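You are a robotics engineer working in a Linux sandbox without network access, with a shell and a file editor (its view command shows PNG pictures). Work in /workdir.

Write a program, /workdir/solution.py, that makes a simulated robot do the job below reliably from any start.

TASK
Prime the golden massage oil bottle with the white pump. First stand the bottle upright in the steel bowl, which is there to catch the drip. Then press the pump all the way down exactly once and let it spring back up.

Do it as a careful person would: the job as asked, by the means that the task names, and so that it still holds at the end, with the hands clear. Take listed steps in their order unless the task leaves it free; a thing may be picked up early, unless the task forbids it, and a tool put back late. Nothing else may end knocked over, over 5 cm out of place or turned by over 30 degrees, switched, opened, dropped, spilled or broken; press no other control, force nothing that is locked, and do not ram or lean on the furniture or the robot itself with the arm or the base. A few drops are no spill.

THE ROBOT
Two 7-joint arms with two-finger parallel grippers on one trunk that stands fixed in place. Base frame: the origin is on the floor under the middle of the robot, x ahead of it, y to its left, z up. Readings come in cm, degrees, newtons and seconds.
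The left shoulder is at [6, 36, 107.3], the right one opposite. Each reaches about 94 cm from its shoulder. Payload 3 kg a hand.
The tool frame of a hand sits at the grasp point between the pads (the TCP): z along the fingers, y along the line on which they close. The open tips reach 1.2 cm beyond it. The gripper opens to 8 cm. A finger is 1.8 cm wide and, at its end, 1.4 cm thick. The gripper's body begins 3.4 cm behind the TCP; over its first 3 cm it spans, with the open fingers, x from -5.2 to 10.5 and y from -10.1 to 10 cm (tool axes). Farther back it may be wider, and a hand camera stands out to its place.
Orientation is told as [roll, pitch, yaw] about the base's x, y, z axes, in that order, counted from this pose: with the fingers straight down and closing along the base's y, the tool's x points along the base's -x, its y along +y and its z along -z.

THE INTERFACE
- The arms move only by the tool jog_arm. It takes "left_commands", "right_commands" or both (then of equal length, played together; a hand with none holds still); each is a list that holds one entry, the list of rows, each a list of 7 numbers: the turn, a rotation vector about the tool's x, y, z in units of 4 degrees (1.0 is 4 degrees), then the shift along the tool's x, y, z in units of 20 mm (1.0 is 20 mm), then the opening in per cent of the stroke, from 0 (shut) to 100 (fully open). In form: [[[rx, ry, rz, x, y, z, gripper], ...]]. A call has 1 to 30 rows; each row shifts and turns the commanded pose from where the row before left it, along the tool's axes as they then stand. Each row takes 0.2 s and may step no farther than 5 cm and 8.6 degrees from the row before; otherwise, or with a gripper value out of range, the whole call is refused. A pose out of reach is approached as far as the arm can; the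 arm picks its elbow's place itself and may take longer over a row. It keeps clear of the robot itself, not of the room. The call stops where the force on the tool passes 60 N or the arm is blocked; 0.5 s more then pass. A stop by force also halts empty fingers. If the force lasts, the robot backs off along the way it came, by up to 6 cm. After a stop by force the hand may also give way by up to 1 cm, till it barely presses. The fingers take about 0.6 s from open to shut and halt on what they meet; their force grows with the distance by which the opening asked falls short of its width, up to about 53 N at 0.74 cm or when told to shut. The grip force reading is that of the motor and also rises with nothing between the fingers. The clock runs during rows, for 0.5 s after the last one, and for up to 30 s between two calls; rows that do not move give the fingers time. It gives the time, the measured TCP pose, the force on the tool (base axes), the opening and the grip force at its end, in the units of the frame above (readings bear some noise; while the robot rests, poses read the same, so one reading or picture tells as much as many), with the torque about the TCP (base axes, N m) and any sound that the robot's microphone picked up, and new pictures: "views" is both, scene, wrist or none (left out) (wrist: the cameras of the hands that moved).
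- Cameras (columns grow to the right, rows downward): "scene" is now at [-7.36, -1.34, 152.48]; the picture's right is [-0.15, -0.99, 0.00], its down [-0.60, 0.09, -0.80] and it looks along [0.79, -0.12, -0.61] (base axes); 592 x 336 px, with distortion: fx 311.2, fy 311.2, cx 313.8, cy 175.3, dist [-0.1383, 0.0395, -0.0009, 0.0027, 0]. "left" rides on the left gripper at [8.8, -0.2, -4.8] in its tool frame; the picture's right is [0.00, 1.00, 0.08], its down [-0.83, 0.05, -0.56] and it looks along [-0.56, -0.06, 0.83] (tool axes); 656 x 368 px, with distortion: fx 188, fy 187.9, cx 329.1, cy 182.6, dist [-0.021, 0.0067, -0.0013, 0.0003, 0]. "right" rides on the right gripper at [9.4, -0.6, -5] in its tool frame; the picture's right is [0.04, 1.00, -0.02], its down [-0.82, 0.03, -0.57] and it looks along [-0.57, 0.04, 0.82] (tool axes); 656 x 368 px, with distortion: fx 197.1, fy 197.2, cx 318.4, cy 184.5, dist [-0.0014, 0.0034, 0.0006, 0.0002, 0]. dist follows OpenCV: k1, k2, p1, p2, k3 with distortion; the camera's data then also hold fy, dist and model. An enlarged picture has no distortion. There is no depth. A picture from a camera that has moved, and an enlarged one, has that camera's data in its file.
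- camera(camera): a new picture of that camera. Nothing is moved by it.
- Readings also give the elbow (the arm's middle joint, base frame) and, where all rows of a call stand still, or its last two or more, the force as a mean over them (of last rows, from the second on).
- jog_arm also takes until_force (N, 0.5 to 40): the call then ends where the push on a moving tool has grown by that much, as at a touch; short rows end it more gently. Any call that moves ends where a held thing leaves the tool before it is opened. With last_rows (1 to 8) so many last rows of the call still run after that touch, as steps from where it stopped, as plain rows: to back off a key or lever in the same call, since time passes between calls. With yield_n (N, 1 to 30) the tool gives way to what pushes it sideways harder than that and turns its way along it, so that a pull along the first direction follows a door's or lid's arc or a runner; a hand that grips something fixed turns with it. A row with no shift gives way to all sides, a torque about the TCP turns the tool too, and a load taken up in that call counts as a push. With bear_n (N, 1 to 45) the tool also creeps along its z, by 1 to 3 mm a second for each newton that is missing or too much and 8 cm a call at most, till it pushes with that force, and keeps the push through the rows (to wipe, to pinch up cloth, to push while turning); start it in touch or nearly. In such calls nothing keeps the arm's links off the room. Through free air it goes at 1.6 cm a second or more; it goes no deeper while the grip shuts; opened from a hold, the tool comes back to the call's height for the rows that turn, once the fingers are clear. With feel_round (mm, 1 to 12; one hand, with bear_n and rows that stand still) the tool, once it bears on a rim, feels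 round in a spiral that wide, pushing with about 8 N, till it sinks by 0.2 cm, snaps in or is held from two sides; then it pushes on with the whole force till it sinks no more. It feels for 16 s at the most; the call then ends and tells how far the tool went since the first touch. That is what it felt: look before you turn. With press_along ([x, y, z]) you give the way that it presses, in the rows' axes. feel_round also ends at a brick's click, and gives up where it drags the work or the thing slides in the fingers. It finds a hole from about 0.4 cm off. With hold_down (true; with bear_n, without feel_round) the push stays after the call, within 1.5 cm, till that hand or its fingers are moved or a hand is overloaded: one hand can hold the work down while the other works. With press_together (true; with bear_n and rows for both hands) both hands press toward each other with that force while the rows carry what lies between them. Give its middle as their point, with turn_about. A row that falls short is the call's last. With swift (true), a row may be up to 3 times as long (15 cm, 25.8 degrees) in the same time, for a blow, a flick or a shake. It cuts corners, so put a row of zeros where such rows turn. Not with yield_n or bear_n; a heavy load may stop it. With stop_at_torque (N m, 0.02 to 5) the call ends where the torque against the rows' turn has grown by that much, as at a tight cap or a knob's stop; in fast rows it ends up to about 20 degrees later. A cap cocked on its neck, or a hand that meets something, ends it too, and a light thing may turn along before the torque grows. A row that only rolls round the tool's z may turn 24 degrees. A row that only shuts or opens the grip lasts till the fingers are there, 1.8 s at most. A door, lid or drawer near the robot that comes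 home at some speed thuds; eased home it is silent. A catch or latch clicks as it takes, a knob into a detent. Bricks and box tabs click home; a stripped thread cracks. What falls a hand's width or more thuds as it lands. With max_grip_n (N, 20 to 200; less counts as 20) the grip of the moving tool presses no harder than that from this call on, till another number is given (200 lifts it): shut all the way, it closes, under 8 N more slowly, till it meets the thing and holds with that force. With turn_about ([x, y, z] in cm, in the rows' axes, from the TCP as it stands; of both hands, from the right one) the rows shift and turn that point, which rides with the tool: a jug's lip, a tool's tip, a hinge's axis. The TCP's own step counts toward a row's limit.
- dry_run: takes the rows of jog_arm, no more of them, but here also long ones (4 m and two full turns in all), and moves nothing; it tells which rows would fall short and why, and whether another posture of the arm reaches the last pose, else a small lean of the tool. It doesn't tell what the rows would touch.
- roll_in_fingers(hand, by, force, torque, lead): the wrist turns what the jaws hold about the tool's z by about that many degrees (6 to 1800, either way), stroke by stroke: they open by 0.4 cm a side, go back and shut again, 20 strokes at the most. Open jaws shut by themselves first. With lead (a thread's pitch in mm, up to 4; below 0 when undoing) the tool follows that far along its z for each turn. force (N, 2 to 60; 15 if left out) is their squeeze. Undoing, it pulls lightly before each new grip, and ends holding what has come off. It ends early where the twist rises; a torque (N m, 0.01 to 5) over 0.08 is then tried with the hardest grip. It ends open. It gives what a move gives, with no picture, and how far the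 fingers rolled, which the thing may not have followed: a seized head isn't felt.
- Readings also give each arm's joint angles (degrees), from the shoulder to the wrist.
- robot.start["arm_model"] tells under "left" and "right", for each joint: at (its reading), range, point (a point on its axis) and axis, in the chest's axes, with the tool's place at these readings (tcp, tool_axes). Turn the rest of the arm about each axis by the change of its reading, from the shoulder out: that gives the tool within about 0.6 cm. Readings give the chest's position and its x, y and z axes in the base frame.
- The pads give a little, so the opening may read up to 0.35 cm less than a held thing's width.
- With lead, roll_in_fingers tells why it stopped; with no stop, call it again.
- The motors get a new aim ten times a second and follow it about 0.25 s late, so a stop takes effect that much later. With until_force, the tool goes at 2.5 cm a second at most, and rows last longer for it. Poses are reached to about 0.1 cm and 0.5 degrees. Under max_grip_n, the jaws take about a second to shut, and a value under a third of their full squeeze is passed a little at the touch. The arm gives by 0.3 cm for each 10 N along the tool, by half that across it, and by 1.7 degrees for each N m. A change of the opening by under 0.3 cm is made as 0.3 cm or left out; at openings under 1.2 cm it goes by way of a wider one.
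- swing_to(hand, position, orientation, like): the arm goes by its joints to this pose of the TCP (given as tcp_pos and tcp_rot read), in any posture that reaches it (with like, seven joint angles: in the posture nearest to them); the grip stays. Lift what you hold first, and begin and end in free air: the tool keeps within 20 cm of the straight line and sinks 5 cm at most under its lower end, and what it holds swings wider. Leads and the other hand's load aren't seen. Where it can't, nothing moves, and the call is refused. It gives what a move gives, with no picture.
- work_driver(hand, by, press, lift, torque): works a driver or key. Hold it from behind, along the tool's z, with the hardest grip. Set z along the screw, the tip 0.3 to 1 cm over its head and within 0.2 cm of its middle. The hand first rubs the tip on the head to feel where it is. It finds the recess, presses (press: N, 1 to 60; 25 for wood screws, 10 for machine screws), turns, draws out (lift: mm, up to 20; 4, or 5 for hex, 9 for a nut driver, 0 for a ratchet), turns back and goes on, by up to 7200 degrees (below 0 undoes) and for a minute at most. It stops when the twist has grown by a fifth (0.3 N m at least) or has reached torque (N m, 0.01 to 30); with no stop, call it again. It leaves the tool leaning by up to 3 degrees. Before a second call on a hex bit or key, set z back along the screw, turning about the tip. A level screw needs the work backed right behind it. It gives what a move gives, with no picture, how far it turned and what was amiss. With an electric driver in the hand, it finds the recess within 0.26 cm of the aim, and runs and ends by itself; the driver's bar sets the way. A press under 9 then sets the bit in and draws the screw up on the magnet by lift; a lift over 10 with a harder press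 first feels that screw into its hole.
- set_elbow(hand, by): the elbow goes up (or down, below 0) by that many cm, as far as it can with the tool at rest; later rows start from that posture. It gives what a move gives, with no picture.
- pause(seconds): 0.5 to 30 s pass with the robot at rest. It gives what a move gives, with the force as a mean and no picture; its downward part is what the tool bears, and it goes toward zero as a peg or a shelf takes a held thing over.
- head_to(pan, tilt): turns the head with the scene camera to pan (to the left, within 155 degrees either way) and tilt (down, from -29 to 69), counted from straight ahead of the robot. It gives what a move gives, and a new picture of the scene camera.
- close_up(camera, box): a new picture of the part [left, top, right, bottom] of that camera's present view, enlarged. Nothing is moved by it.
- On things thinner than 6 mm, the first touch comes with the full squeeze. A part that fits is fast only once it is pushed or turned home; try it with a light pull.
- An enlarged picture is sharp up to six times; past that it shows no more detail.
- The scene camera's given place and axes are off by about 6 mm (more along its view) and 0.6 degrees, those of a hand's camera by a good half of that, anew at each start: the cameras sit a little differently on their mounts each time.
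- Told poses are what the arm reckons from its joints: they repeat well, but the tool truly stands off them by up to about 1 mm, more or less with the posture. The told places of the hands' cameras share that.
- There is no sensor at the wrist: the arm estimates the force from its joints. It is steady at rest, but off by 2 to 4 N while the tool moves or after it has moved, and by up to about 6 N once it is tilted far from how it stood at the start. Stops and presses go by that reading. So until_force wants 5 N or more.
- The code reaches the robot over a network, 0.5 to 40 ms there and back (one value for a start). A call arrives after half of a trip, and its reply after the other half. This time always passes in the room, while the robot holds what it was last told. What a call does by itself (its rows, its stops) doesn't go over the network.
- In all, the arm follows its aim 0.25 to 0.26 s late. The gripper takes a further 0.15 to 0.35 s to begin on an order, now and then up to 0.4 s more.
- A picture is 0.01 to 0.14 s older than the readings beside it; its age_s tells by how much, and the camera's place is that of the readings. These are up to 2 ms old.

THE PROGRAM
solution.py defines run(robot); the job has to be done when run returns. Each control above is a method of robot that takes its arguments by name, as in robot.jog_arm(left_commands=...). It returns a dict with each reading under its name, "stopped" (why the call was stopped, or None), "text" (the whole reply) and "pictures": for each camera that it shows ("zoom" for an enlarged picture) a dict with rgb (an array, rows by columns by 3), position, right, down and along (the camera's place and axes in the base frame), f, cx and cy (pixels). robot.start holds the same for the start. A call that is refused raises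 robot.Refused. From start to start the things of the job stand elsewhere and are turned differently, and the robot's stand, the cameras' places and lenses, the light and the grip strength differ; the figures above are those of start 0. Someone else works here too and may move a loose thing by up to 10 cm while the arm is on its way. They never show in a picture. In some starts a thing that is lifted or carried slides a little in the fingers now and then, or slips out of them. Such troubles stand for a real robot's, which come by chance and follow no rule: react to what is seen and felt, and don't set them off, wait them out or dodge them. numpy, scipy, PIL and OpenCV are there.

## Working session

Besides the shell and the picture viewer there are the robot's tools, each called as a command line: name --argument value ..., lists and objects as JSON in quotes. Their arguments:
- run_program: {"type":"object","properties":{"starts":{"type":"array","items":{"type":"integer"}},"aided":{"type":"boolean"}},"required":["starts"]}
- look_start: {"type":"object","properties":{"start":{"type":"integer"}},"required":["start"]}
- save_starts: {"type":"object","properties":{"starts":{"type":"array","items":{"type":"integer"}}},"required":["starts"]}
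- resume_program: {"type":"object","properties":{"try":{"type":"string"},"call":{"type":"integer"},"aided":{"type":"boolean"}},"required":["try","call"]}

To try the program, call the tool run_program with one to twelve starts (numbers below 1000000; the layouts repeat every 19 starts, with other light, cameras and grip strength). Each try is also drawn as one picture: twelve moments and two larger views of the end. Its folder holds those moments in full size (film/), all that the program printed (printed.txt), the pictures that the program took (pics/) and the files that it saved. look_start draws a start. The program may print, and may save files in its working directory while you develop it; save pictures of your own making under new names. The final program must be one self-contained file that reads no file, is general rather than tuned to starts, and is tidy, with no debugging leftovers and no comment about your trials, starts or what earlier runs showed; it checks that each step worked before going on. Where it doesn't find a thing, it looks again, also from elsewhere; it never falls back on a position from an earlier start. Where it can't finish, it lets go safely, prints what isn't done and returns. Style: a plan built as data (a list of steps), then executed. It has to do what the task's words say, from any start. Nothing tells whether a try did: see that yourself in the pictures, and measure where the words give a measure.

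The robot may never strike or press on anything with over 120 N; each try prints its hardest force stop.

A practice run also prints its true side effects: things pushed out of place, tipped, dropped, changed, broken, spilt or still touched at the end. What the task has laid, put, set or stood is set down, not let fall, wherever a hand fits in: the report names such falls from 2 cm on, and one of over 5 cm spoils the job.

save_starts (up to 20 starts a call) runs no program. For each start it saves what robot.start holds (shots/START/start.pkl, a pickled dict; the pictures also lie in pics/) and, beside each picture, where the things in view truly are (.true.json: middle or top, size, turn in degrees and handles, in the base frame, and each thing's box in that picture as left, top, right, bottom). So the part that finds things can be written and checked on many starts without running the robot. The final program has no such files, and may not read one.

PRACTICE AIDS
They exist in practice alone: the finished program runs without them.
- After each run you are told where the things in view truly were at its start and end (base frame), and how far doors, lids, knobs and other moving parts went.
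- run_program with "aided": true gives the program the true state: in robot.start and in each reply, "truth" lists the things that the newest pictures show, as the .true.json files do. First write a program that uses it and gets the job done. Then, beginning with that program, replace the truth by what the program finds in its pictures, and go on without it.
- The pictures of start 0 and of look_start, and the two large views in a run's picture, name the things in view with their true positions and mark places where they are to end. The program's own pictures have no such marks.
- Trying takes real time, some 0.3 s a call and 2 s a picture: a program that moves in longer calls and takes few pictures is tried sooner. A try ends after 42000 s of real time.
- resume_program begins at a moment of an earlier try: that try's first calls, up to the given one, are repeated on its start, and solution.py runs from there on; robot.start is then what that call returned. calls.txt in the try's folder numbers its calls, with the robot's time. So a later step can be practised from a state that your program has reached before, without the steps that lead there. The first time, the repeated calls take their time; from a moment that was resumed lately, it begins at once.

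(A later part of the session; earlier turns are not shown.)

```bash
cd /workdir && md5sum solution.py final_v2.py && wc -l solution.py && cat solution.py
```

```text
32878470a3f49336a028a237c45f2d60  solution.py
32878470a3f49336a028a237c45f2d60  final_v2.py
868 solution.py
"""Stand the golden pump bottle in the steel bowl, then press its pump all the way down once.

The bottle is too wide for the jaws, so it is carried by the stem of its pump, with the pump's head
resting behind the pads. Things are found by laying their outlines on the edges in the pictures.
Units are cm, degrees and newtons.
"""
from dataclasses import dataclass, replace
from itertools import cycle, product
from typing import Callable

import cv2
import numpy as np
from scipy.ndimage import gaussian_filter1d, map_coordinates
from scipy.optimize import least_squares
from scipy.spatial.transform import Rotation

UP = np.array([0.0, 0.0, 1.0])

# Heights above the foot of the bottle or the bowl.
HEAD_TOP = 17.9
NOZZLE_LEVEL = 17.3
GRIP_LEVEL = 15.47
SHOULDER_LEVEL = 10.6
RIM_LEVEL = 7.1
FLOOR_LEVEL = 0.5

GRIP_SHIFTS = [0.0, -0.3, 0.3, -0.55, 0.55]  # tried in turn while the jaws meet head or collar
STROKE = 1.3  # travel of the pump
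FLOOR_PLAY = 1.4  # how far off the bowl's middle the bottle may stand
FAR, NEAR = 23.0, 12.0  # heights of a hand's camera over the pump for looking
OPEN, AJAR, LOOSE, SHUT = 100, 66, 26, 0  # per cent of the jaws' stroke
FINGERTIP = np.array([-0.9, 0.0, 1.2])  # lowest edge of the leaning fingers, tool axes
PRESS_LIMIT = 50.0  # the push on the pump ends above this
MIN_EDGE = 0.03  # least change of a look from pixel to pixel that counts as an edge

ARM_BASES = {"left": np.array([6.0, 36.0, 107.3]), "right": np.array([6.0, -36.0, 107.3])}
REST_POSES = {"left": ([50, 42, 125], -20, 45), "right": ([50, -42, 125], 20, 45)}  # place, azimuth, tilt
REST_POSTURE = [-135, 61, 135, 143, -38, 45, -180]
WORK_POSTURE = [-20, 40, 55, 90, -40, 40, -165]
FULL_STRETCH = 71.9  # from shoulder to wrist
CAMERAS = ["scene", "right", "left"]
GAZES = [(0, 35), (-18, 40), (18, 40), (0, 25)]  # pan, tilt
WORK_AREA = ((42, -56), (106, 56))
COUNTER_LEVELS = np.arange(75, 106, 5)


class Setback(Exception):
    """A step did not work out."""


# ---------------------------------------------------------------- shapes

def rings(*profile):
    """Points on level circles round an upright axis, each given as (radius, height)."""
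    angle = np.linspace(0, 2 * np.pi, 72, endpoint=False)
    return np.concatenate([np.stack([r * np.cos(angle), r * np.sin(angle), np.full(72, z)], 1)
                           for r, z in profile])


def grid(*ranges):
    """All combinations of the given (low, high, step) ranges."""
    axes = [np.arange(low, high + step / 2, step) for low, high, step in ranges]
    return np.stack(np.meshgrid(*axes, indexing="ij"), -1).reshape(-1, len(axes))


def level_distance(point, other):
    return np.hypot(*(point - other)[:2])


@dataclass(frozen=True)
class Shape:
    """A convex part of a thing, and the look that is stronger inside it (either way, if it is shiny)."""
    cloud: np.ndarray
    look: str
    shiny: bool = False


BODY = Shape(rings((3.8, 0), (3.9, 0.2), (3.9, SHOULDER_LEVEL), (3.8, 11), (3.25, 11.7), (1.8, 12.4)), "gold")
HANGING_BODY = Shape(BODY.cloud - GRIP_LEVEL * UP, "glow")
HEAD = Shape(rings((1.586, 16.8), (1.586, 17.6)), "pale")
RIM = Shape(rings((8.3, RIM_LEVEL)), "dark")
FLOOR = Shape(rings((5.0, FLOOR_LEVEL)), "dark", shiny=True)

# The edges of one pad of the open jaws as its hand's camera sees them, tool axes.
PAD_EDGES = np.array([
    [(0.786, 4.837, 0.992), (0.786, 4.1, 0.992)],
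    [(0.5, 4.0, 1.2), (-0.4, 4.0, 1.2)],
    [(-0.942, 4.0, 0.0), (-0.942, 4.0, -0.487)],
    [(-0.786, 4.1, -0.587), (-0.786, 4.737, -0.587)],
    [(-0.536, 4.754, -0.587), (0.586, 4.754, -0.587)],
    [(0.786, 4.937, -0.437), (0.786, 4.937, 0.742)],
])


# ---------------------------------------------------------------- seeing

def sample(image, pixels):
    """The image's values at these pixels; NaN outside it."""
    return map_coordinates(image, [pixels[..., 1], pixels[..., 0]], order=1, cval=np.nan)


class View:
    """One picture with its camera, and the looks of its pixels."""

    def __init__(self, picture, offset=0.0):
        self.position = np.asarray(picture["position"], float) + offset
        self.axes = np.array([picture["right"], picture["down"], picture["along"]], float)
        self.focal = np.array([picture["f"], picture.get("fy", picture["f"])], float)
        self.middle = np.array([picture["cx"], picture["cy"]], float)
        self.dist = picture.get("dist")
        self.size = np.array(picture["rgb"].shape[1::-1])
        rgb = cv2.GaussianBlur(picture["rgb"].astype(np.float32), (0, 0), 0.8) + 12.0
        yellow = rgb[..., :2].min(2) - rgb[..., 2]
        gold = yellow / rgb[..., :2].max(2)
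        light = np.log(rgb).mean(2)
        self.looks = {"gold": gold, "pale": -gold, "light": light, "dark": -light,
                      "glow": np.sqrt(np.maximum(yellow + 25, 1)) / 12}

    def project(self, points):
        local = (np.asarray(points, float) - self.position) @ self.axes.T
        depth = np.maximum(local[..., 2], 1e-3)
        x, y = np.clip(local[..., 0] / depth, -3, 3), np.clip(local[..., 1] / depth, -3, 3)
        if self.dist is not None:
            k1, k2, p1, p2, k3 = self.dist
            r2 = x * x + y * y
            gain = 1 + r2 * (k1 + r2 * (k2 + r2 * k3))
            x, y = (x * gain + 2 * p1 * x * y + p2 * (r2 + 2 * x * x),
                    y * gain + 2 * p2 * x * y + p1 * (r2 + 2 * y * y))
        return np.stack([x, y], -1) * self.focal + self.middle

    def pixels_per_cm(self, point):
        return self.focal[0] / max((point - self.position) @ self.axes[2], 1.0)

    def apart(self, point, other):
        """The distance between two points across the line of sight."""
        return np.linalg.norm(self.project(point) - self.project(other)) / self.pixels_per_cm(point)

    def normals(self, points, tangents):
        along = self.project(points + 0.01 * tangents) - self.project(points)
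        along /= np.linalg.norm(along, axis=-1, keepdims=True) + 1e-12
        return np.stack([-along[..., 1], along[..., 0]], -1)

    def outline(self, cloud, place, count):
        """Evenly spread points of the cloud's outline, and their outward directions in the picture."""
        pixels = self.project(cloud + place)
        hull = cv2.convexHull(pixels.astype(np.float32), clockwise=True, returnPoints=False).ravel()
        hull = np.append(hull, hull[0])
        run = np.append(0, np.cumsum(np.linalg.norm(np.diff(pixels[hull], axis=0), axis=1) + 1e-9))
        at = (np.arange(count) + 0.5) / count * run[-1]
        side = np.searchsorted(run, at) - 1
        tangents = cloud[hull[side + 1]] - cloud[hull[side]]
        points = cloud[hull[side]] + tangents * ((at - run[side]) / np.diff(run)[side])[:, None]
        return points, self.normals(points + place, tangents)

    def edges(self, look, points, outward, reach, either_way=False):
        """The edge within reach (pixels) of each outline point, and whether it is a clear one."""
        pixels = self.project(points)
        steps = np.arange(-reach - 2, reach + 2.01, 0.5)
        profile = sample(self.looks[look], pixels[:, None] + steps[:, None] * outward[:, None])
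        drop = np.nan_to_num(-2 * gaussian_filter1d(profile, 1.5, axis=1, order=1))
        if either_way:
            drop = np.abs(drop)
        best = np.argmax((drop * np.exp(-0.35 * (steps / reach) ** 2))[:, 3:-3], 1) + 3
        before, peak, after = (drop[np.arange(len(best)), best + i] for i in (-1, 0, 1))
        between = np.clip(0.5 * (before - after) / np.minimum(before - 2 * peak + after, -1e-9), -1, 1)
        return pixels + (steps[best] + 0.5 * between)[:, None] * outward, peak > MIN_EDGE

    def box(self, point, radius):
        """A box of the picture's shape, inside it, that holds what lies within radius of a point."""
        half = self.size * np.clip(radius * self.pixels_per_cm(point) / self.size[1], 0.05, 0.5)
        middle = np.clip(self.project(point), half, self.size - half)
        return [int(value) for value in (*(middle - half), *(middle + half))]


def seek(view, shape, area, levels, keep=3):
    """The places in an area (two corners) where edges run along the shape's outline, best first."""
    low, high = np.asarray(area, float)
    middle = np.append((low + high) / 2, np.mean(levels)) + shape.cloud.mean(0)
    blur = max(0.1, 0.2 * view.pixels_per_cm(middle) - 0.5)
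    rise = np.gradient(cv2.GaussianBlur(view.looks[shape.look], (0, 0), blur) * np.hypot(1, blur))
    down, right = rise / np.maximum(np.hypot(*rise), 2 * MIN_EDGE)
    shifts = grid((-2, 1.5, 0.5), (-2, 1.5, 0.5), (0, 0, 1))
    found = []
    for (x, y), level in product(grid((low[0], high[0], 4), (low[1], high[1], 4)), levels):
        cell = np.array([x, y, level])
        points, outward = view.outline(shape.cloud, cell, 48)
        pixels = view.project(points + cell + shifts[:, None])
        a, b = sample(right, pixels), sample(down, pixels)
        across, along = a * outward[:, 0] + b * outward[:, 1], a * outward[:, 1] - b * outward[:, 0]
        across = np.abs(across) if shape.shiny else -across
        score = np.nan_to_num(np.clip(across - 2 * np.abs(along), 0, 1)).mean(1)
        found.append((score.max(), cell + shifts[score.argmax()]))
    places = []
    for _, place in sorted(found, key=lambda entry: -entry[0]):
        if len(places) < keep and all(view.apart(place, other) > 4 for other in places):
            places.append(place)
    return places


def around(place, span):
    return place[:2] - span, place[:2] + span


@dataclass
class Match:
    """A shape laid on a picture: its place, its size against the model, its lean, the share of its outline seen."""
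    place: np.ndarray
    scale: float
    lean: np.ndarray
    share: float


def match(view, shape, guess, scale=1.0, free="xyz"):
    """Lay the shape's outline on the edges near the guess, looking less widely each time.

    free names what may change: x, y and z the place, s the scale, u and v the lean along x and y.
    """
    state = np.array([*guess, scale, 0.0, 0.0])
    index = ["xyzsuv".index(name) for name in free]

    def warp():
        return max(state[3], 0.1) * np.array([[1, 0, 0], [0, 1, 0], [state[4], state[5], 1]])

    def gaps(values, points, edge, outward):
        state[index] = values
        return ((view.project(points @ warp() + state[:3]) - edge) * outward).sum(1)

    for width in (0.8, 0.4, 0.2, 0.13):
        points, outward = view.outline(shape.cloud @ warp(), state[:3], 120)
        reach = np.clip(width * view.pixels_per_cm(state[:3] + points[0]), 2, 40)
        edge, clear = view.edges(shape.look, points + state[:3], outward, reach, shape.shiny)
        if clear.sum() < 15:
            return Match(np.array(guess), scale, np.zeros(2), 0.0)
        seen = points[clear] @ np.linalg.inv(warp()), edge[clear], outward[clear]
        fit = least_squares(gaps, state[index], loss="cauchy", f_scale=max(0.7, reach / 4), args=seen)
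        state[index] = fit.x
    return Match(state[:3], state[3], state[4:], np.sum(np.abs(fit.fun) < max(1.2, reach / 2)) / len(points))


def best(matches):
    return max(matches, key=lambda found: found.share)


def match_body(view, guess, scale=1.0, free="xyz"):
    """The body stands out by its colour on the counter and by its brightness in the mirroring bowl."""
    return best(match(view, replace(BODY, look=look), guess, scale, free) for look in ("gold", "glow", "light"))


def match_rim(view, guess, scale=1.0):
    """The bowl stands on the counter, so its height is known and its size is left free."""
    return match(view, RIM, guess, scale, free="xys")


def match_pads(view, tcp, axes):
    """How far a hand's camera is off its told place (tool axes), judged by the pads, and the share of them seen."""
    edges = np.concatenate([PAD_EDGES, PAD_EDGES[:, ::-1] * [1, -1, 1]])
    points = np.concatenate([np.linspace(first, last, 8) for first, last in edges])
    tangents = np.repeat(edges[:, 1] - edges[:, 0], 8, axis=0) @ axes.T

    def placed(offset):
        return (points - offset) @ axes.T + tcp

    offsets = grid(*[(-1.875, 1.875, 0.125)] * 3)
    pixels = view.project(placed(offsets[:, None]))
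    gap = 0.12 * view.pixels_per_cm(tcp) * view.normals(placed(0), tangents)
    contrast = sample(view.looks["dark"], pixels - gap) - sample(view.looks["dark"], pixels + gap)
    score = np.clip(np.nan_to_num(contrast, nan=0.05), -0.2, 0.35).mean(1) - 0.01 * (offsets ** 2).sum(1)
    offset = offsets[score.argmax()]
    for reach in (6, 4, 3, 2):
        outward = view.normals(placed(offset), tangents)
        edge, clear = view.edges("dark", placed(offset), outward, reach)
        fit = least_squares(lambda trial: ((view.project(placed(trial)) - edge) * outward).sum(1) * clear,
                            offset, loss="soft_l1", f_scale=0.5)
        offset = fit.x
    in_view = np.isfinite(sample(view.looks["dark"], view.project(placed(offset))))
    return offset, np.sum(clear & (np.abs(fit.fun) < 1.5)) / max(in_view.sum(), len(points) / 3)


def nozzle_bearing(view, foot, scale):
    """The direction of the nozzle: seen from above, it is the one pale stripe across the golden shoulder."""
    points = rings(*[(radius, NOZZLE_LEVEL) for radius in (1.85, 2.0, 2.15, 2.3)]) * scale + foot
    gold = sample(view.looks["gold"], view.project(points)).reshape(4, -1).mean(0)
    stripe = gaussian_filter1d(np.nan_to_num(np.median(gold) - gold), 2, mode="wrap")
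    if stripe.max() < 0.05:
        raise Setback("the nozzle is not seen")
    return 360.0 * stripe.argmax() / len(stripe)


# ---------------------------------------------------------------- moving

def tool_axes(azimuth, tilt):
    """The tool's axes (columns) with the camera on top and the fingers leaning forward towards azimuth."""
    return Rotation.from_euler("yz", [-tilt, azimuth], degrees=True).as_matrix() @ np.diag([1.0, -1.0, -1.0])


class Arm:
    """One arm with its jaws and its camera. A move that is stopped or falls short raises Setback."""

    ZERO_POSE = np.diag([-1.0, 1.0, -1.0])

    def __init__(self, robot, side):
        self.robot, self.side = robot, side
        self.reading = robot.start
        self.opening = OPEN
        self.resting = False
        self.lens_error = np.zeros(3)  # of the camera's told place, tool axes
        view = self.view()
        self.lens = self.axes.T @ (view.position - self.position)
        self.pad_box, self.pad_pictures, self.pads_seen = view.box(self.position, 4.4), [], 0.0

    @property
    def position(self):
        return np.array(self.reading[f"{self.side}_tcp_pos"])

    @property
    def axes(self):
        angles = self.reading[f"{self.side}_tcp_rot"]
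        return Rotation.from_euler("xyz", angles, degrees=True).as_matrix() @ self.ZERO_POSE

    @property
    def width(self):
        return self.reading[f"{self.side}_width"]

    @property
< truncated lines 329-550 >
...tance.axes_at(self.seat))]

    def stances(self, nozzle):
        """The ways to work on the bottle, handiest first; while the nozzle is unknown, to look at it."""
        rated = []
        for arm, turn, tilt in product(self.arms, range(-60, 61, 5), range(22, 47, 6)):
            stance = Stance(arm, arm.bearing(self.head) + turn, tilt)
            stretch = max(arm.stretch(*pose) for pose in self.way(stance))
            cost = max(0, stretch - 68) ** 2 + (turn / 15) ** 2 + ((tilt - 28) / 10) ** 2 + arm.resting
            cost += 100 * (stretch > FULL_STRETCH)
            cost += stretch / 50 if nozzle is None else stance.awkwardness(nozzle)
            rated.append((cost, stance))
        return [stance for cost, stance in sorted(rated, key=lambda entry: entry[0]) if np.isfinite(cost)]

    def take_stance(self, nozzle):
        """Bring a hand's camera over the bottle, in a stance from which the whole way is in reach."""
        for stance in self.stances(nozzle)[:15]:
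            self.stance = stance
            self.idle_arm.rest()
            try:
                self.arm.swing(*stance.looking_down(self.head + FAR * UP), WORK_POSTURE)
            except self.robot.Refused:
                continue
            if nozzle is None or self.arm.reaches(self.way(stance)):
                return
        raise Setback("no hand reaches the pump's stem past its nozzle")

    def centre_on_pump(self):
        """Bring the camera straight over the bottle and find its pump; return the close-up."""
        for _ in range(4):
            self.arm.move(*self.stance.looking_down(self.head + FAR * UP))
            view = self.arm.view()
            body = best(match_body(view, place, self.scale)
                        for look in ("gold", "light")
                        for place in seek(view, replace(BODY, look=look), around(self.foot, 12), [self.foot[2]], 1))
            if body.share < 0.4 or abs(body.place[2] - self.foot[2]) > 5:
                raise Setback("the bottle does not stand where it was")
            self.head = body.place + HEAD_TOP * self.scale * UP
            if level_distance(self.head, view.position) < 1.5:
                return self.measure_pump(view)
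        raise Setback("the bottle does not keep still")

    def measure_pump(self, view):
        """Find the pump's head exactly, in a close-up of this view from above; return the close-up."""
        close = self.arm.close_view(view.box(self.foot + SHOULDER_LEVEL * UP, 5.5))
        head = match(close, HEAD, self.foot, self.scale)
        if head.share < 0.6 or np.linalg.norm(head.place - self.foot) > 2:
            raise Setback("the white pump is not seen on top of the bottle")
        self.head = head.place + HEAD_TOP * self.scale * UP
        return close

    def seen_in_place(self, tolerance):
        """Whether the working hand's camera sees the bottle standing where it is thought to be."""
        view = self.arm.view()
        parts = [match_body(view, self.foot, self.scale, free="xy")]
        if self.in_bowl:  # there the body can blend into its mirror image
            parts.append(match(view, HEAD, self.foot, self.scale, free="xy"))
        return any(part.share > 0.25 and level_distance(part.place, self.foot) < tolerance for part in parts)

    def check_bottle_unmoved(self):
        if not self.seen_in_place(0.7):
            raise Setback("the bottle has been moved")

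    def check_held(self):
        if not 0.6 < self.arm.width < 1.5:
            raise Setback("the pump's stem is not between the pads")

    def follow_bowl(self, view):
        """Find the bowl's rim anew, near where it was; return whether this view shows it."""
        guesses = [self.bowl.place, *seek(view, RIM, around(self.bowl.place, 12), [self.bowl.place[2]], 2)]
        rim = best(match_rim(view, guess, self.bowl.scale) for guess in guesses)
        seen = rim.share > 0.3 and abs(rim.scale - self.bowl.scale) < 0.15
        if seen:
            self.bowl = rim
        return seen

    def centre_on_bowl(self, pose):
        """Go to pose(), which follows the bowl, till the hand sees the bowl where it is expected; return the view."""
        for _ in range(4):
            expected = self.bowl.place
            self.arm.move(*pose(), step=1.5)
            view = self.arm.view()
            if self.follow_bowl(view):
                if level_distance(self.bowl.place, expected) < 2:
                    return view
            elif not (self.follow_bowl(self.view("scene")) or self.follow_bowl(self.idle_arm.view())):
                break
        raise Setback("the bowl is not seen under the hand")

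    def let_go(self, level):
        """Lower the held bottle till it stands, at about this level of the tool, and take the hand off it."""
        arm = self.arm
        arm.rise(level + 1.1 - arm.position[2])
        hanging = np.mean([arm.rise(-0.15) for _ in range(2)])
        arm.sink(1.8, till=hanging + 3.5)
        self.head = np.append(arm.position[:2], level) + self.head - self.grip
        # Pads that touch the head or the collar would drag the bottle along as they part,
        # so they feel for the collar first and go a little above it.
        for _ in range(3):
            arm.set_jaws(LOOSE)
            arm.sink(1.2, till=arm.support + 5)
            collar = arm.position[2]
            for _ in range(12):
                if arm.position[2] < collar + 0.1:
                    arm.rise(0.1)
            arm.set_jaws(OPEN)
            if self.seen_in_place(1.3):
                break
        self.holding = False
        arm.move(arm.position - 7 * arm.axes[:, 2], arm.axes, step=1.0)

    def push_to_stop(self):
        """Push the pump down in short steps till it yields no more, note how far it went, and let it up."""
        arm, axes = self.arm, self.stance.axes_at(self.head)
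        self.pump_level = self.head[2]
        touch = self.head - axes @ FINGERTIP
        arm.move(touch + 2 * UP, axes, step=1.0)
        self.check_bottle_unmoved()
        arm.set_jaws(SHUT)
        arm.move(touch + 1.15 * UP, axes, step=0.5, until_force=6)
        idle = np.mean([arm.rise(-0.25) for _ in range(2)])
        depths, bottom = [-np.inf, -np.inf], False
        while not bottom and depths[-1] < STROKE + 0.7 and len(depths) < 30:
            push = arm.rise(-0.3) - idle
            depths.append(touch[2] - arm.position[2])
            firm = push > 10 and depths[-1] - depths[-3] < 0.07
            bottom = firm or push > PRESS_LIMIT or bool(arm.reading["stopped"])
        if bottom:
            self.travel = depths[-1]
        arm.rise(0.3 * len(depths) + 3)
        arm.set_jaws(OPEN)

    def make_safe(self):
        """Put a held bottle back where it stood, and bring the hand up into free air."""
        if self.stance is None or self.arm.resting:
            return
        arm = self.arm
        if self.holding and arm.width > 0.6:
            if level_distance(arm.position, self.grip) > 1:
                arm.rise((self.grip + self.clearance - arm.position)[2])
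                arm.move(*self.stance.carrying(self.grip + self.clearance), step=1.5)
            arm.move(self.grip + 1.5 * UP, self.stance.axes, step=1.0)
            self.let_go(self.grip[2])
        self.holding = False
        if arm.opening == SHUT:
            arm.set_jaws(AJAR)
        arm.rise(max(0.0, self.head[2] + 10 - arm.position[2]))
        arm.set_jaws(OPEN)

    # The steps of the plan.

    def survey(self):
        self.arms.reverse()  # the arms take turns to go first, in case one is in the other's way
        for arm in self.arms:
            if arm.width < 7.8:
                arm.set_jaws(OPEN)
            arm.rest()
        pan, tilt = next(self.gazes)
        self.robot.head_to(pan=pan, tilt=tilt)
        self.head = self.find("bottle", BODY, COUNTER_LEVELS, match_body).place + HEAD_TOP * self.scale * UP
        self.bowl = self.find("bowl", RIM, [self.foot[2]], match_rim)

    def find_nozzle(self):
        self.take_stance(None)
        self.arm.calibrate()
        close = self.centre_on_pump()
        self.nozzle = nozzle_bearing(close, self.foot, self.scale)

    def choose_hand(self):
        self.take_stance(self.nozzle)
        arm = self.arm
        arm.calibrate()
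        for shift in ([0, 0, -9], [0, 7, -6], [0, -7, -6], [-6, 0, 0]):
            pose = self.stance.looking_down(self.head + FAR * UP + shift)
            if arm.pads_seen < 0.7 and arm.reaches([pose]):
                arm.move(*pose)
                arm.calibrate()
        if not arm.calibrated:
            raise Setback("its camera does not see its pads well")

    def measure_bowl(self):
        self.level_bowl()
        view = self.centre_on_bowl(lambda: self.stance.looking_down(self.bowl.place + (HEAD_TOP + 19) * UP))
        floor = match(view, FLOOR, self.bowl.place, self.bowl.scale, free="xys")
        if not self.in_bowl and (floor.share < 0.3 or level_distance(floor.place, self.bowl.place) > 1):
            raise Setback("no level, empty bowl is seen from above")

    def measure_bottle(self):
        arm, axes = self.arm, self.stance.axes
        planned = self.head
        arm.swing(*self.stance.looking_down(self.head + FAR * UP), WORK_POSTURE)
        self.centre_on_pump()
        if level_distance(self.head, planned) > 1.5:
            raise Setback("the bottle has been moved")
        far_tool, far_head = arm.position[2], self.head[2]
        arm.move(*arm.looking_from(self.head + NEAR * UP, axes))
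        view = arm.view()
        self.measure_pump(view)
        # Both looks give the same height only if the pump is as large as assumed.
        descent = far_tool - arm.position[2]
        growth = descent / (descent + self.head[2] - far_head)
        if abs(growth - 1) > 0.03:
            self.scale *= growth
            self.head = view.position + growth * (self.head - view.position)
        self.level_bowl()

    def grip_stem(self):
        arm, axes = self.arm, self.stance.axes
        arm.set_jaws(AJAR)
        for back in (6.5, 5, 4, 3, 2, 1, 0):
            arm.move(self.grip - back * axes[:, 2], axes, step=0.5, until_force=6)
            self.check_bottle_unmoved()
        arm.move(self.grip, axes)
        arm.set_jaws(SHUT)
        if 1.5 <= arm.width < 3.6:
            self.grip_shift = next(self.grip_shifts)
        self.check_held()
        self.holding = True
        if not self.seen_in_place(0.5):
            self.grip_shift += 0.2  # pads that are a little too low catch the collar
            raise Setback("the jaws have pushed the bottle aside")

    def lift(self):
        self.arm.move(self.grip + UP, self.stance.axes, step=0.25)
        self.arm.move(*self.stance.carrying(self.grip + self.clearance), step=1.2)
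        self.check_held()

    def stand_in_bowl(self):
        arm = self.arm
        view = self.centre_on_bowl(lambda: (self.seat + self.clearance, self.stance.axes_at(self.seat)))
        self.check_held()
        axes = arm.axes
        hanging = match(view, HANGING_BODY, arm.position, self.scale, free="zuv")
        if hanging.share > 0.35 and 0.035 < np.linalg.norm(hanging.lean) < 0.2:
            axes = Rotation.from_rotvec(np.cross([*hanging.lean, 1], UP)).as_matrix() @ axes
        arm.move(self.seat + self.clearance, axes)
        arm.move(self.seat + 2.5 * UP, axes, step=0.5, until_force=7)
        self.check_held()
        if self.follow_bowl(arm.view()) and level_distance(self.seat, arm.position) > 1.5:
            raise Setback("the bowl has been moved")
        arm.move(self.seat + 1.5 * UP, axes, step=0.5)
        self.let_go(self.seat[2])

    def check_standing(self):
        self.centre_on_pump()
        self.arm.move(*self.stance.looking_down(self.head + NEAR * UP))
        view = self.arm.view()
        if not self.follow_bowl(view):
            raise Setback("the bowl is not seen round it")
        body = match_body(self.measure_pump(view), self.foot, self.scale, free="xy")
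        if level_distance(self.foot, self.bowl.place) > FLOOR_PLAY or level_distance(body.place, self.foot) > 0.45:
            raise Setback("the bottle does not stand upright on the floor of the bowl")

    def press_pump(self):
        if self.travel is None:
            self.push_to_stop()
        if self.travel is None or self.travel < STROKE / 2:
            raise Setback("the pump was not felt to go down to its stop")

    def check_sprung_back(self):
        self.arm.move(*self.stance.looking_down(self.head + NEAR * UP))
        self.measure_pump(self.arm.view())
        if self.head[2] < self.pump_level - 0.3:
            raise Setback("the pump is still down")

    def withdraw(self):
        self.make_safe()
        self.arm.rest()


@dataclass(frozen=True)
class Step:
    """One step of the plan, and the step to go back to after a setback."""
    what: str
    do: Callable
    back_to: Callable
    tries: int = 4


PLAN = [
    Step("find the bottle and the bowl", Job.survey, back_to=Job.survey),
    Step("see which way the nozzle points", Job.find_nozzle, back_to=Job.survey),
    Step("make a hand ready for the grip", Job.choose_hand, back_to=Job.survey),
    Step("measure the bowl from above", Job.measure_bowl, back_to=Job.survey),
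    Step("measure the bottle from above", Job.measure_bottle, back_to=Job.find_nozzle),
    Step("grip the stem of the pump", Job.grip_stem, back_to=Job.find_nozzle, tries=6),
    Step("lift the bottle", Job.lift, back_to=Job.find_nozzle),
    Step("stand the bottle in the bowl", Job.stand_in_bowl, back_to=Job.survey),
    Step("check that the bottle stands upright in the bowl", Job.check_standing, back_to=Job.find_nozzle),
    Step("press the pump all the way down once", Job.press_pump, back_to=Job.check_standing, tries=3),
    Step("check that the bottle still stands there", Job.check_standing, back_to=Job.find_nozzle),
    Step("check that the pump has sprung back", Job.check_sprung_back, back_to=Job.check_sprung_back),
    Step("take the hand away", Job.withdraw, back_to=Job.withdraw),
]


def attempt(job, what, action):
    """Run an action; say so and return False if it does not work out."""
    try:
        action(job)
    except (Setback, job.robot.Refused) as trouble:
        print(f"Could not {what}: {trouble}.")
        return False
    return True


def run(robot):
    job = Job(robot)
    actions = [step.do for step in PLAN]
    failures = [0] * len(PLAN)
    index = 0
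    while index < len(PLAN):
        step = PLAN[index]
        if attempt(job, step.what, step.do):
            index += 1
            continue
        failures[index] += 1
        safe = any(attempt(job, "free the hand", Job.make_safe) for _ in range(3))
        if not safe or failures[index] >= step.tries:
            print("Not done: " + "; ".join(left.what for left in PLAN[index:]) + ".")
            return
        index = actions.index(step.back_to)
    print("Done: the bottle stands in the bowl, and its pump was pressed once and is up again.")
```

run_program --starts '[815010,815011,815012,815013,815014,815015,815016,815017,815018]'

```text
start 815010: the program ran to its end; ended at 138 s after 111 calls; force stops 0; side effects: none; picture: runs/029_start815010/film.png
truly, at the start (base frame, cm): massage oil bottle middle [78.2, 5.5, 97.9], turned 177.0 degrees; rinsing bowl middle [68.1, -10.2, 94.6], turned 164.0 degrees; massage oil pump middle [78.2, 6.1, 108.0], slid to -0.0 (shut 0.0, open 1.3); measuring jug middle [70.3, 23.4, 98.3], turned -32.0 degrees
truly, at the end (base frame, cm): massage oil bottle middle [68.0, -10.1, 98.4], turned 154.0 degrees; rinsing bowl middle [68.1, -10.2, 94.6], turned 164.0 degrees; massage oil pump middle [68.3, -9.5, 108.5], slid to -0.0 (shut 0.0, open 1.3); measuring jug middle [70.3, 23.4, 98.3], turned -32.0 degrees; massage stone middle [72.2, -43.4, 92.6], turned 109.0 degrees; massage stone middle [71.8, -35.9, 92.6], turned 100.0 degrees; stone tray middle [71.9, -39.7, 91.8], turned 94.0 degrees; massage stone middle [72.8, -51.4, 92.6], turned 92.0 degrees; massage stone middle [70.8, -27.9, 92.4], turned 100.0 degrees; stone heater dial middle [81.7, -43.2, 95.1], turned to 0.0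 degrees (shut 0.0, open 140.0)
truly, parts that move: massage oil pump slides from 0 (shut) to 13 (open) mm: -0 at the start, -0 to 13 on the way, -0 at the end; stone heater dial turns from 0 (shut) to 140 (open) degrees: 0 at the start, 0 to 0 on the way, 0 at the end; paraffin bath lid turns from 0 (shut) to 92 (open) degrees: -0 at the start, -0 to -0 on the way, -0 at the end; paraffin bath power switch turns from -7 (shut) to 7 (open) degrees: -7 at the start, -7 to -7 on the way, -7 at the end
Done: the bottle stands in the bowl, and its pump was pressed once and is up again.

start 815011: the program ran to its end; ended at 142 s after 115 calls; force stops 0; side effects: none; picture: runs/029_start815011/film.png
truly, at the start (base frame, cm): massage oil bottle middle [80.8, 14.3, 97.0], turned -104.0 degrees; rinsing bowl middle [73.3, -3.6, 93.7], turned -7.0 degrees; massage oil pump middle [80.1, 14.5, 107.1], slid to -0.0 (shut 0.0, open 1.3); massage stone middle [75.2, -22.1, 91.4], turned 102.0 degrees; massage stone middle [76.3, -30.1, 91.6], turned 105.0 degrees; stone tray middle [76.8, -33.9, 90.9], turned 97.0 degrees; massage stone middle [77.3, -37.6, 91.6], turned 112.0 degrees; stone heater dial middle [85.1, -35.6, 94.2], turned to 0.0 degrees (shut 0.0, open 140.0)
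truly, at the end (base frame, cm): massage oil bottle middle [73.4, -3.7, 97.5], turned -119.0 degrees; rinsing bowl middle [73.3, -3.6, 93.7], turned -7.0 degrees; massage oil pump middle [72.8, -3.4, 107.6], slid to -0.0 (shut 0.0, open 1.3); measuring jug middle [69.9, 27.5, 97.4], turned -71.0 degrees; massage stone middle [77.3, -37.6, 91.6], turned 112.0 degrees; massage stone middle [78.3, -45.6, 91.6], turned 95.0 degrees; massage stone middle [76.3, -30.1, 91.6], turned 105.0 degrees; stone tray middle [76.8, -33.9, 90.9], turned 97.0 degrees
truly, parts that move: massage oil pump slides from 0 (shut) to 13 (open) mm: -0 at the start, -0 to 13 on the way, -0 at the end; stone heater dial turns from 0 (shut) to 140 (open) degrees: 0 at the start, 0 to 0 on the way, 0 at the end; paraffin bath lid turns from 0 (shut) to 92 (open) degrees: -0 at the start, -0 to -0 on the way, -0 at the end; paraffin bath power switch turns from -7 (shut) to 7 (open) degrees: -7 at the start, -7 to -7 on the way, -7 at the end
Done: the bottle stands in the bowl, and its pump was pressed once and is up again.

start 815012: the program ran to its end; ended at 141 s after 120 calls; force stops 0; side effects: none; picture: runs/029_start815012/film.png
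truly, at the start (base frame, cm): massage oil bottle middle [76.0, 13.0, 98.1], turned -158.0 degrees; rinsing bowl middle [73.2, -2.4, 94.8], turned 109.0 degrees; massage oil pump middle [75.8, 13.6, 108.2], slid to -0.0 (shut 0.0, open 1.3); measuring jug middle [68.5, 24.9, 98.5], turned -110.0 degrees
truly, at the end (base frame, cm): massage oil bottle middle [73.1, -2.5, 98.6], turned -129.0 degrees; rinsing bowl middle [73.2, -2.4, 94.8], turned 109.0 degrees; massage oil pump middle [72.6, -2.1, 108.7], slid to -0.0 (shut 0.0, open 1.3); measuring jug middle [68.5, 24.9, 98.5], turned -110.0 degrees; massage stone middle [68.2, -37.3, 92.8], turned 117.0 degrees; massage stone middle [69.8, -45.2, 92.7], turned 100.0 degrees; massage stone middle [66.5, -29.9, 92.7], turned 110.0 degrees; stone tray middle [67.3, -33.7, 92.0], turned 102.0 degrees; massage stone middle [64.6, -22.1, 92.6], turned 108.0 degrees; stone heater dial middle [79.6, -34.3, 95.3], turned to 0.0 degrees (shut 0.0, open 140.0); treatment timer minute key middle [69.1, -66.7, 93.8], slid to -0.0 (shut 0.0, open 0.2)
truly, parts that move: massage oil pump slides from 0 (shut) to 13 (open) mm: -0 at the start, -0 to 13 on the way, -0 at the end; stone heater dial turns from 0 (shut) to 140 (open) degrees: 0 at the start, 0 to 0 on the way, 0 at the end; treatment timer minute key slides from 0 (shut) to 2 (open) mm: -0 at the start, -0 to -0 on the way, -0 at the end; paraffin bath lid turns from 0 (shut) to 92 (open) degrees: -0 at the start, -0 to -0 on the way, -0 at the end; paraffin bath power switch turns from -7 (shut) to 7 (open) degrees: -7 at the start, -7 to -7 on the way, -7 at the end
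Done: the bottle stands in the bowl, and its pump was pressed once and is up again.

start 815013: the program ran to its end; ended at 152 s after 125 calls; force stops 0; side effects: none; picture: runs/029_start815013/film.png
truly, at the start (base frame, cm): massage oil bottle middle [76.2, -1.3, 97.6], turned 160.0 degrees; rinsing bowl middle [68.5, -16.3, 94.3], turned -115.0 degrees; massage oil pump middle [76.4, -0.7, 107.6], slid to -0.0 (shut 0.0, open 1.3); massage stone middle [66.6, -35.3, 92.0], turned 86.0 degrees; massage stone middle [65.6, -43.3, 92.3], turned 87.0 degrees; massage stone middle [64.4, -50.8, 92.2], turned 96.0 degrees; stone tray middle [64.9, -47.0, 91.5], turned 81.0 degrees; stone heater dial middle [74.1, -51.2, 94.8], turned to 0.0 degrees (shut 0.0, open 140.0); massage stone middle [63.1, -58.7, 92.2], turned 79.0 degrees
truly, at the end (base frame, cm): massage oil bottle middle [68.7, -16.1, 98.1], turned 141.0 degrees; rinsing bowl middle [68.5, -16.3, 94.3], turned -115.0 degrees; massage oil pump middle [69.1, -15.6, 108.1], slid to -0.0 (shut 0.0, open 1.3); massage stone middle [65.6, -43.3, 92.3], turned 87.0 degrees; massage stone middle [64.4, -50.8, 92.2], turned 96.0 degrees; stone tray middle [64.9, -47.0, 91.5], turned 81.0 degrees; massage stone middle [66.6, -35.3, 92.0], turned 86.0 degrees; massage stone middle [63.1, -58.7, 92.2], turned 79.0 degrees; stone heater dial middle [74.1, -51.2, 94.8], turned to 0.0 degrees (shut 0.0, open 140.0); measuring jug middle [74.9, 16.5, 98.0], turned -91.0 degrees
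truly, parts that move: massage oil pump slides from 0 (shut) to 13 (open) mm: -0 at the start, -0 to 13 on the way, -0 at the end; stone heater dial turns from 0 (shut) to 140 (open) degrees: 0 at the start, 0 to 0 on the way, 0 at the end; paraffin bath lid turns from 0 (shut) to 92 (open) degrees: -0 at the start, -0 to -0 on the way, -0 at the end; paraffin bath power switch turns from -7 (shut) to 7 (open) degrees: -7 at the start, -7 to -7 on the way, -7 at the end
Done: the bottle stands in the bowl, and its pump was pressed once and is up again.

start 815014: the program ran to its end; ended at 176 s after 137 calls; force stops 0; side effects: none; picture: runs/029_start815014/film.png
truly, at the start (base frame, cm): massage oil bottle middle [66.0, 11.6, 97.9], turned -15.0 degrees; rinsing bowl middle [80.5, 0.0, 94.6], turned 107.0 degrees; massage oil pump middle [65.8, 11.0, 107.9], slid to -0.0 (shut 0.0, open 1.3); measuring jug middle [77.2, 30.4, 98.3], turned -19.0 degrees
truly, at the end (base frame, cm): massage oil bottle middle [80.3, 0.0, 98.4], turned 16.0 degrees; rinsing bowl middle [80.6, 0.0, 94.6], turned 107.0 degrees; massage oil pump middle [80.4, -0.6, 108.4], slid to -0.0 (shut 0.0, open 1.3); measuring jug middle [77.2, 30.4, 98.3], turned -19.0 degrees; massage stone middle [75.5, -36.4, 92.5], turned 109.0 degrees; massage stone middle [76.0, -44.4, 92.5], turned 92.0 degrees; massage stone middle [74.9, -28.8, 92.5], turned 102.0 degrees; stone tray middle [75.2, -32.7, 91.8], turned 94.0 degrees
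truly, parts that move: massage oil pump slides from 0 (shut) to 13 (open) mm: -0 at the start, -0 to 13 on the way, -0 at the end; paraffin bath power switch turns from -7 (shut) to 7 (open) degrees: -7 at the start, -7 to -7 on the way, -7 at the end; paraffin bath lid turns from 0 (shut) to 92 (open) degrees: -0 at the start, -0 to -0 on the way, -0 at the end; stone heater dial turns from 0 (shut) to 140 (open) degrees: 0 at the start, 0 to 0 on the way, 0 at the end
Could not grip the stem of the pump: the bottle has been moved.
Done: the bottle stands in the bowl, and its pump was pressed once and is up again.

start 815015: the program ran to its end; ended at 140 s after 110 calls; force stops 0; side effects: none; picture: runs/029_start815015/film.png
truly, at the start (base frame, cm): massage oil bottle middle [75.1, 7.8, 98.1], turned 159.0 degrees; rinsing bowl middle [67.6, -9.4, 94.7], turned 90.0 degrees; massage oil pump middle [75.4, 8.4, 108.1], slid to -0.0 (shut 0.0, open 1.3)
truly, at the end (base frame, cm): massage oil bottle middle [67.6, -9.3, 98.6], turned 140.0 degrees; rinsing bowl middle [67.6, -9.4, 94.7], turned 90.0 degrees; massage oil pump middle [68.0, -8.8, 108.6], slid to -0.0 (shut 0.0, open 1.3); measuring jug middle [70.3, 25.3, 98.5], turned -86.0 degrees; massage stone middle [69.3, -38.3, 92.8], turned 101.0 degrees; massage stone middle [69.8, -45.9, 92.6], turned 109.0 degrees; stone tray middle [69.5, -42.1, 91.9], turned 95.0 degrees; massage stone middle [68.4, -30.2, 92.4], turned 100.0 degrees; massage stone middle [70.4, -53.8, 92.6], turned 92.0 degrees; stone heater dial middle [83.1, -40.9, 95.2], turned to 0.0 degrees (shut 0.0, open 140.0)
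truly, parts that move: massage oil pump slides from 0 (shut) to 13 (open) mm: -0 at the start, -0 to 13 on the way, -0 at the end; stone heater dial turns from 0 (shut) to 140 (open) degrees: 0 at the start, 0 to 0 on the way, 0 at the end; paraffin bath power switch turns from -7 (shut) to 7 (open) degrees: -7 at the start, -7 to -7 on the way, -7 at the end; paraffin bath lid turns from 0 (shut) to 92 (open) degrees: -0 at the start, -0 to -0 on the way, -0 at the end
Done: the bottle stands in the bowl, and its pump was pressed once and is up again.

start 815016: the program ran to its end; ended at 138 s after 113 calls; force stops 0; side effects: none; picture: runs/029_start815016/film.png
truly, at the start (base frame, cm): massage oil bottle middle [68.1, 0.7, 97.8], turned -1.0 degrees; rinsing bowl middle [70.5, -14.8, 94.5], turned -3.0 degrees; massage oil pump middle [68.1, 0.1, 107.9], slid to -0.0 (shut 0.0, open 1.3); massage stone middle [72.2, -35.3, 92.3], turned 92.0 degrees; massage stone middle [71.8, -43.4, 92.4], turned 95.0 degrees; stone tray middle [71.7, -47.2, 91.7], turned 87.0 degrees; stone heater dial middle [79.2, -46.3, 95.0], turned to 0.0 degrees (shut 0.0, open 140.0); massage stone middle [71.5, -51.0, 92.4], turned 102.0 degrees
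truly, at the end (base frame, cm): massage oil bottle middle [70.4, -14.8, 98.3], turned 5.0 degrees; rinsing bowl middle [70.5, -14.8, 94.5], turned -3.0 degrees; massage oil pump middle [70.5, -15.4, 108.4], slid to -0.0 (shut 0.0, open 1.3); massage stone middle [71.8, -43.4, 92.4], turned 95.0 degrees; massage stone middle [71.5, -51.0, 92.4], turned 102.0 degrees; massage stone middle [72.2, -35.3, 92.3], turned 92.0 degrees; stone tray middle [71.7, -47.2, 91.7], turned 87.0 degrees; stone heater dial middle [79.2, -46.3, 95.0], turned to 0.0 degrees (shut 0.0, open 140.0); massage stone middle [71.0, -59.0, 92.5], turned 84.0 degrees; measuring jug middle [73.1, 16.8, 98.2], turned -127.0 degrees
truly, parts that move: massage oil pump slides from 0 (shut) to 13 (open) mm: -0 at the start, -0 to 13 on the way, -0 at the end; stone heater dial turns from 0 (shut) to 140 (open) degrees: 0 at the start, 0 to 0 on the way, 0 at the end; paraffin bath power switch turns from -7 (shut) to 7 (open) degrees: -7 at the start, -7 to -7 on the way, -7 at the end; paraffin bath lid turns from 0 (shut) to 92 (open) degrees: -0 at the start, -0 to -0 on the way, -0 at the end
Done: the bottle stands in the bowl, and its pump was pressed once and is up again.

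start 815017: the program ran to its end; ended at 136 s after 115 calls; force stops 0; side effects: none; picture: runs/029_start815017/film.png
truly, at the start (base frame, cm): massage oil bottle middle [70.6, 5.1, 98.8], turned 98.0 degrees; rinsing bowl middle [75.4, -9.4, 95.5], turned -89.0 degrees; massage oil pump middle [71.2, 5.2, 108.9], slid to -0.0 (shut 0.0, open 1.3); measuring jug middle [77.8, 23.6, 99.2], turned -21.0 degrees
truly, at the end (base frame, cm): massage oil bottle middle [75.3, -9.1, 99.3], turned 92.0 degrees; rinsing bowl middle [75.3, -9.4, 95.5], turned -89.0 degrees; massage oil pump middle [75.9, -9.1, 109.4], slid to -0.0 (shut 0.0, open 1.3); massage stone middle [68.0, -46.7, 93.4], turned 99.0 degrees; massage stone middle [68.9, -39.2, 93.5], turned 90.0 degrees; stone tray middle [68.3, -42.9, 92.7], turned 84.0 degrees; massage stone middle [67.1, -54.6, 93.5], turned 82.0 degrees; massage stone middle [69.4, -31.1, 93.3], turned 89.0 degrees; measuring jug middle [77.8, 23.6, 99.2], turned -21.0 degrees; stone heater dial middle [80.3, -44.5, 96.0], turned to 0.0 degrees (shut 0.0, open 140.0)
truly, parts that move: massage oil pump slides from 0 (shut) to 13 (open) mm: -0 at the start, -0 to 13 on the way, -0 at the end; stone heater dial turns from 0 (shut) to 140 (open) degrees: 0 at the start, 0 to 0 on the way, 0 at the end; paraffin bath power switch turns from -7 (shut) to 7 (open) degrees: -7 at the start, -7 to -7 on the way, -7 at the end; paraffin bath lid turns from 0 (shut) to 92 (open) degrees: -0 at the start, -0 to -0 on the way, -0 at the end
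Done: the bottle stands in the bowl, and its pump was pressed once and is up again.

start 815018: the program ran to its end; ended at 151 s after 135 calls; force stops 0; side effects: none; picture: runs/029_start815018/film.png
truly, at the start (base frame, cm): massage oil bottle middle [80.7, -5.1, 98.4], turned 86.0 degrees; rinsing bowl middle [69.4, -20.8, 95.1], turned -9.0 degrees; massage oil pump middle [81.4, -5.2, 108.5], slid to -0.0 (shut 0.0, open 1.3); massage stone middle [73.2, -40.4, 92.9], turned 87.0 degrees; massage stone middle [72.3, -48.4, 93.0], turned 88.0 degrees; stone heater dial middle [80.0, -52.0, 95.6], turned to 0.0 degrees (shut 0.0, open 140.0); stone tray middle [71.6, -52.1, 92.3], turned 82.0 degrees; massage stone middle [71.2, -55.9, 93.0], turned 97.0 degrees
truly, at the end (base frame, cm): massage oil bottle middle [69.5, -20.6, 98.9], turned 89.0 degrees; rinsing bowl middle [69.4, -20.7, 95.1], turned -9.0 degrees; massage oil pump middle [70.2, -20.6, 109.0], slid to -0.0 (shut 0.0, open 1.3); massage stone middle [72.3, -48.4, 93.0], turned 88.0 degrees; massage stone middle [73.2, -40.4, 92.9], turned 87.0 degrees; massage stone middle [71.2, -55.9, 93.0], turned 97.0 degrees; stone tray middle [71.6, -52.1, 92.3], turned 82.0 degrees; stone heater dial middle [80.0, -52.0, 95.6], turned to 0.0 degrees (shut 0.0, open 140.0); massage stone middle [69.9, -63.8, 93.0], turned 79.0 degrees
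truly, parts that move: massage oil pump slides from 0 (shut) to 13 (open) mm: -0 at the start, -0 to 13 on the way, -0 at the end; stone heater dial turns from 0 (shut) to 140 (open) degrees: 0 at the start, 0 to 0 on the way, 0 at the end; paraffin bath power switch turns from -7 (shut) to 7 (open) degrees: -7 at the start, -7 to -7 on the way, -7 at the end; paraffin bath lid turns from 0 (shut) to 92 (open) degrees: -0 at the start, -0 to -0 on the way, -0 at the end
Could not grip the stem of the pump: the bottle has been moved.
Done: the bottle stands in the bowl, and its pump was pressed once and is up again.
```

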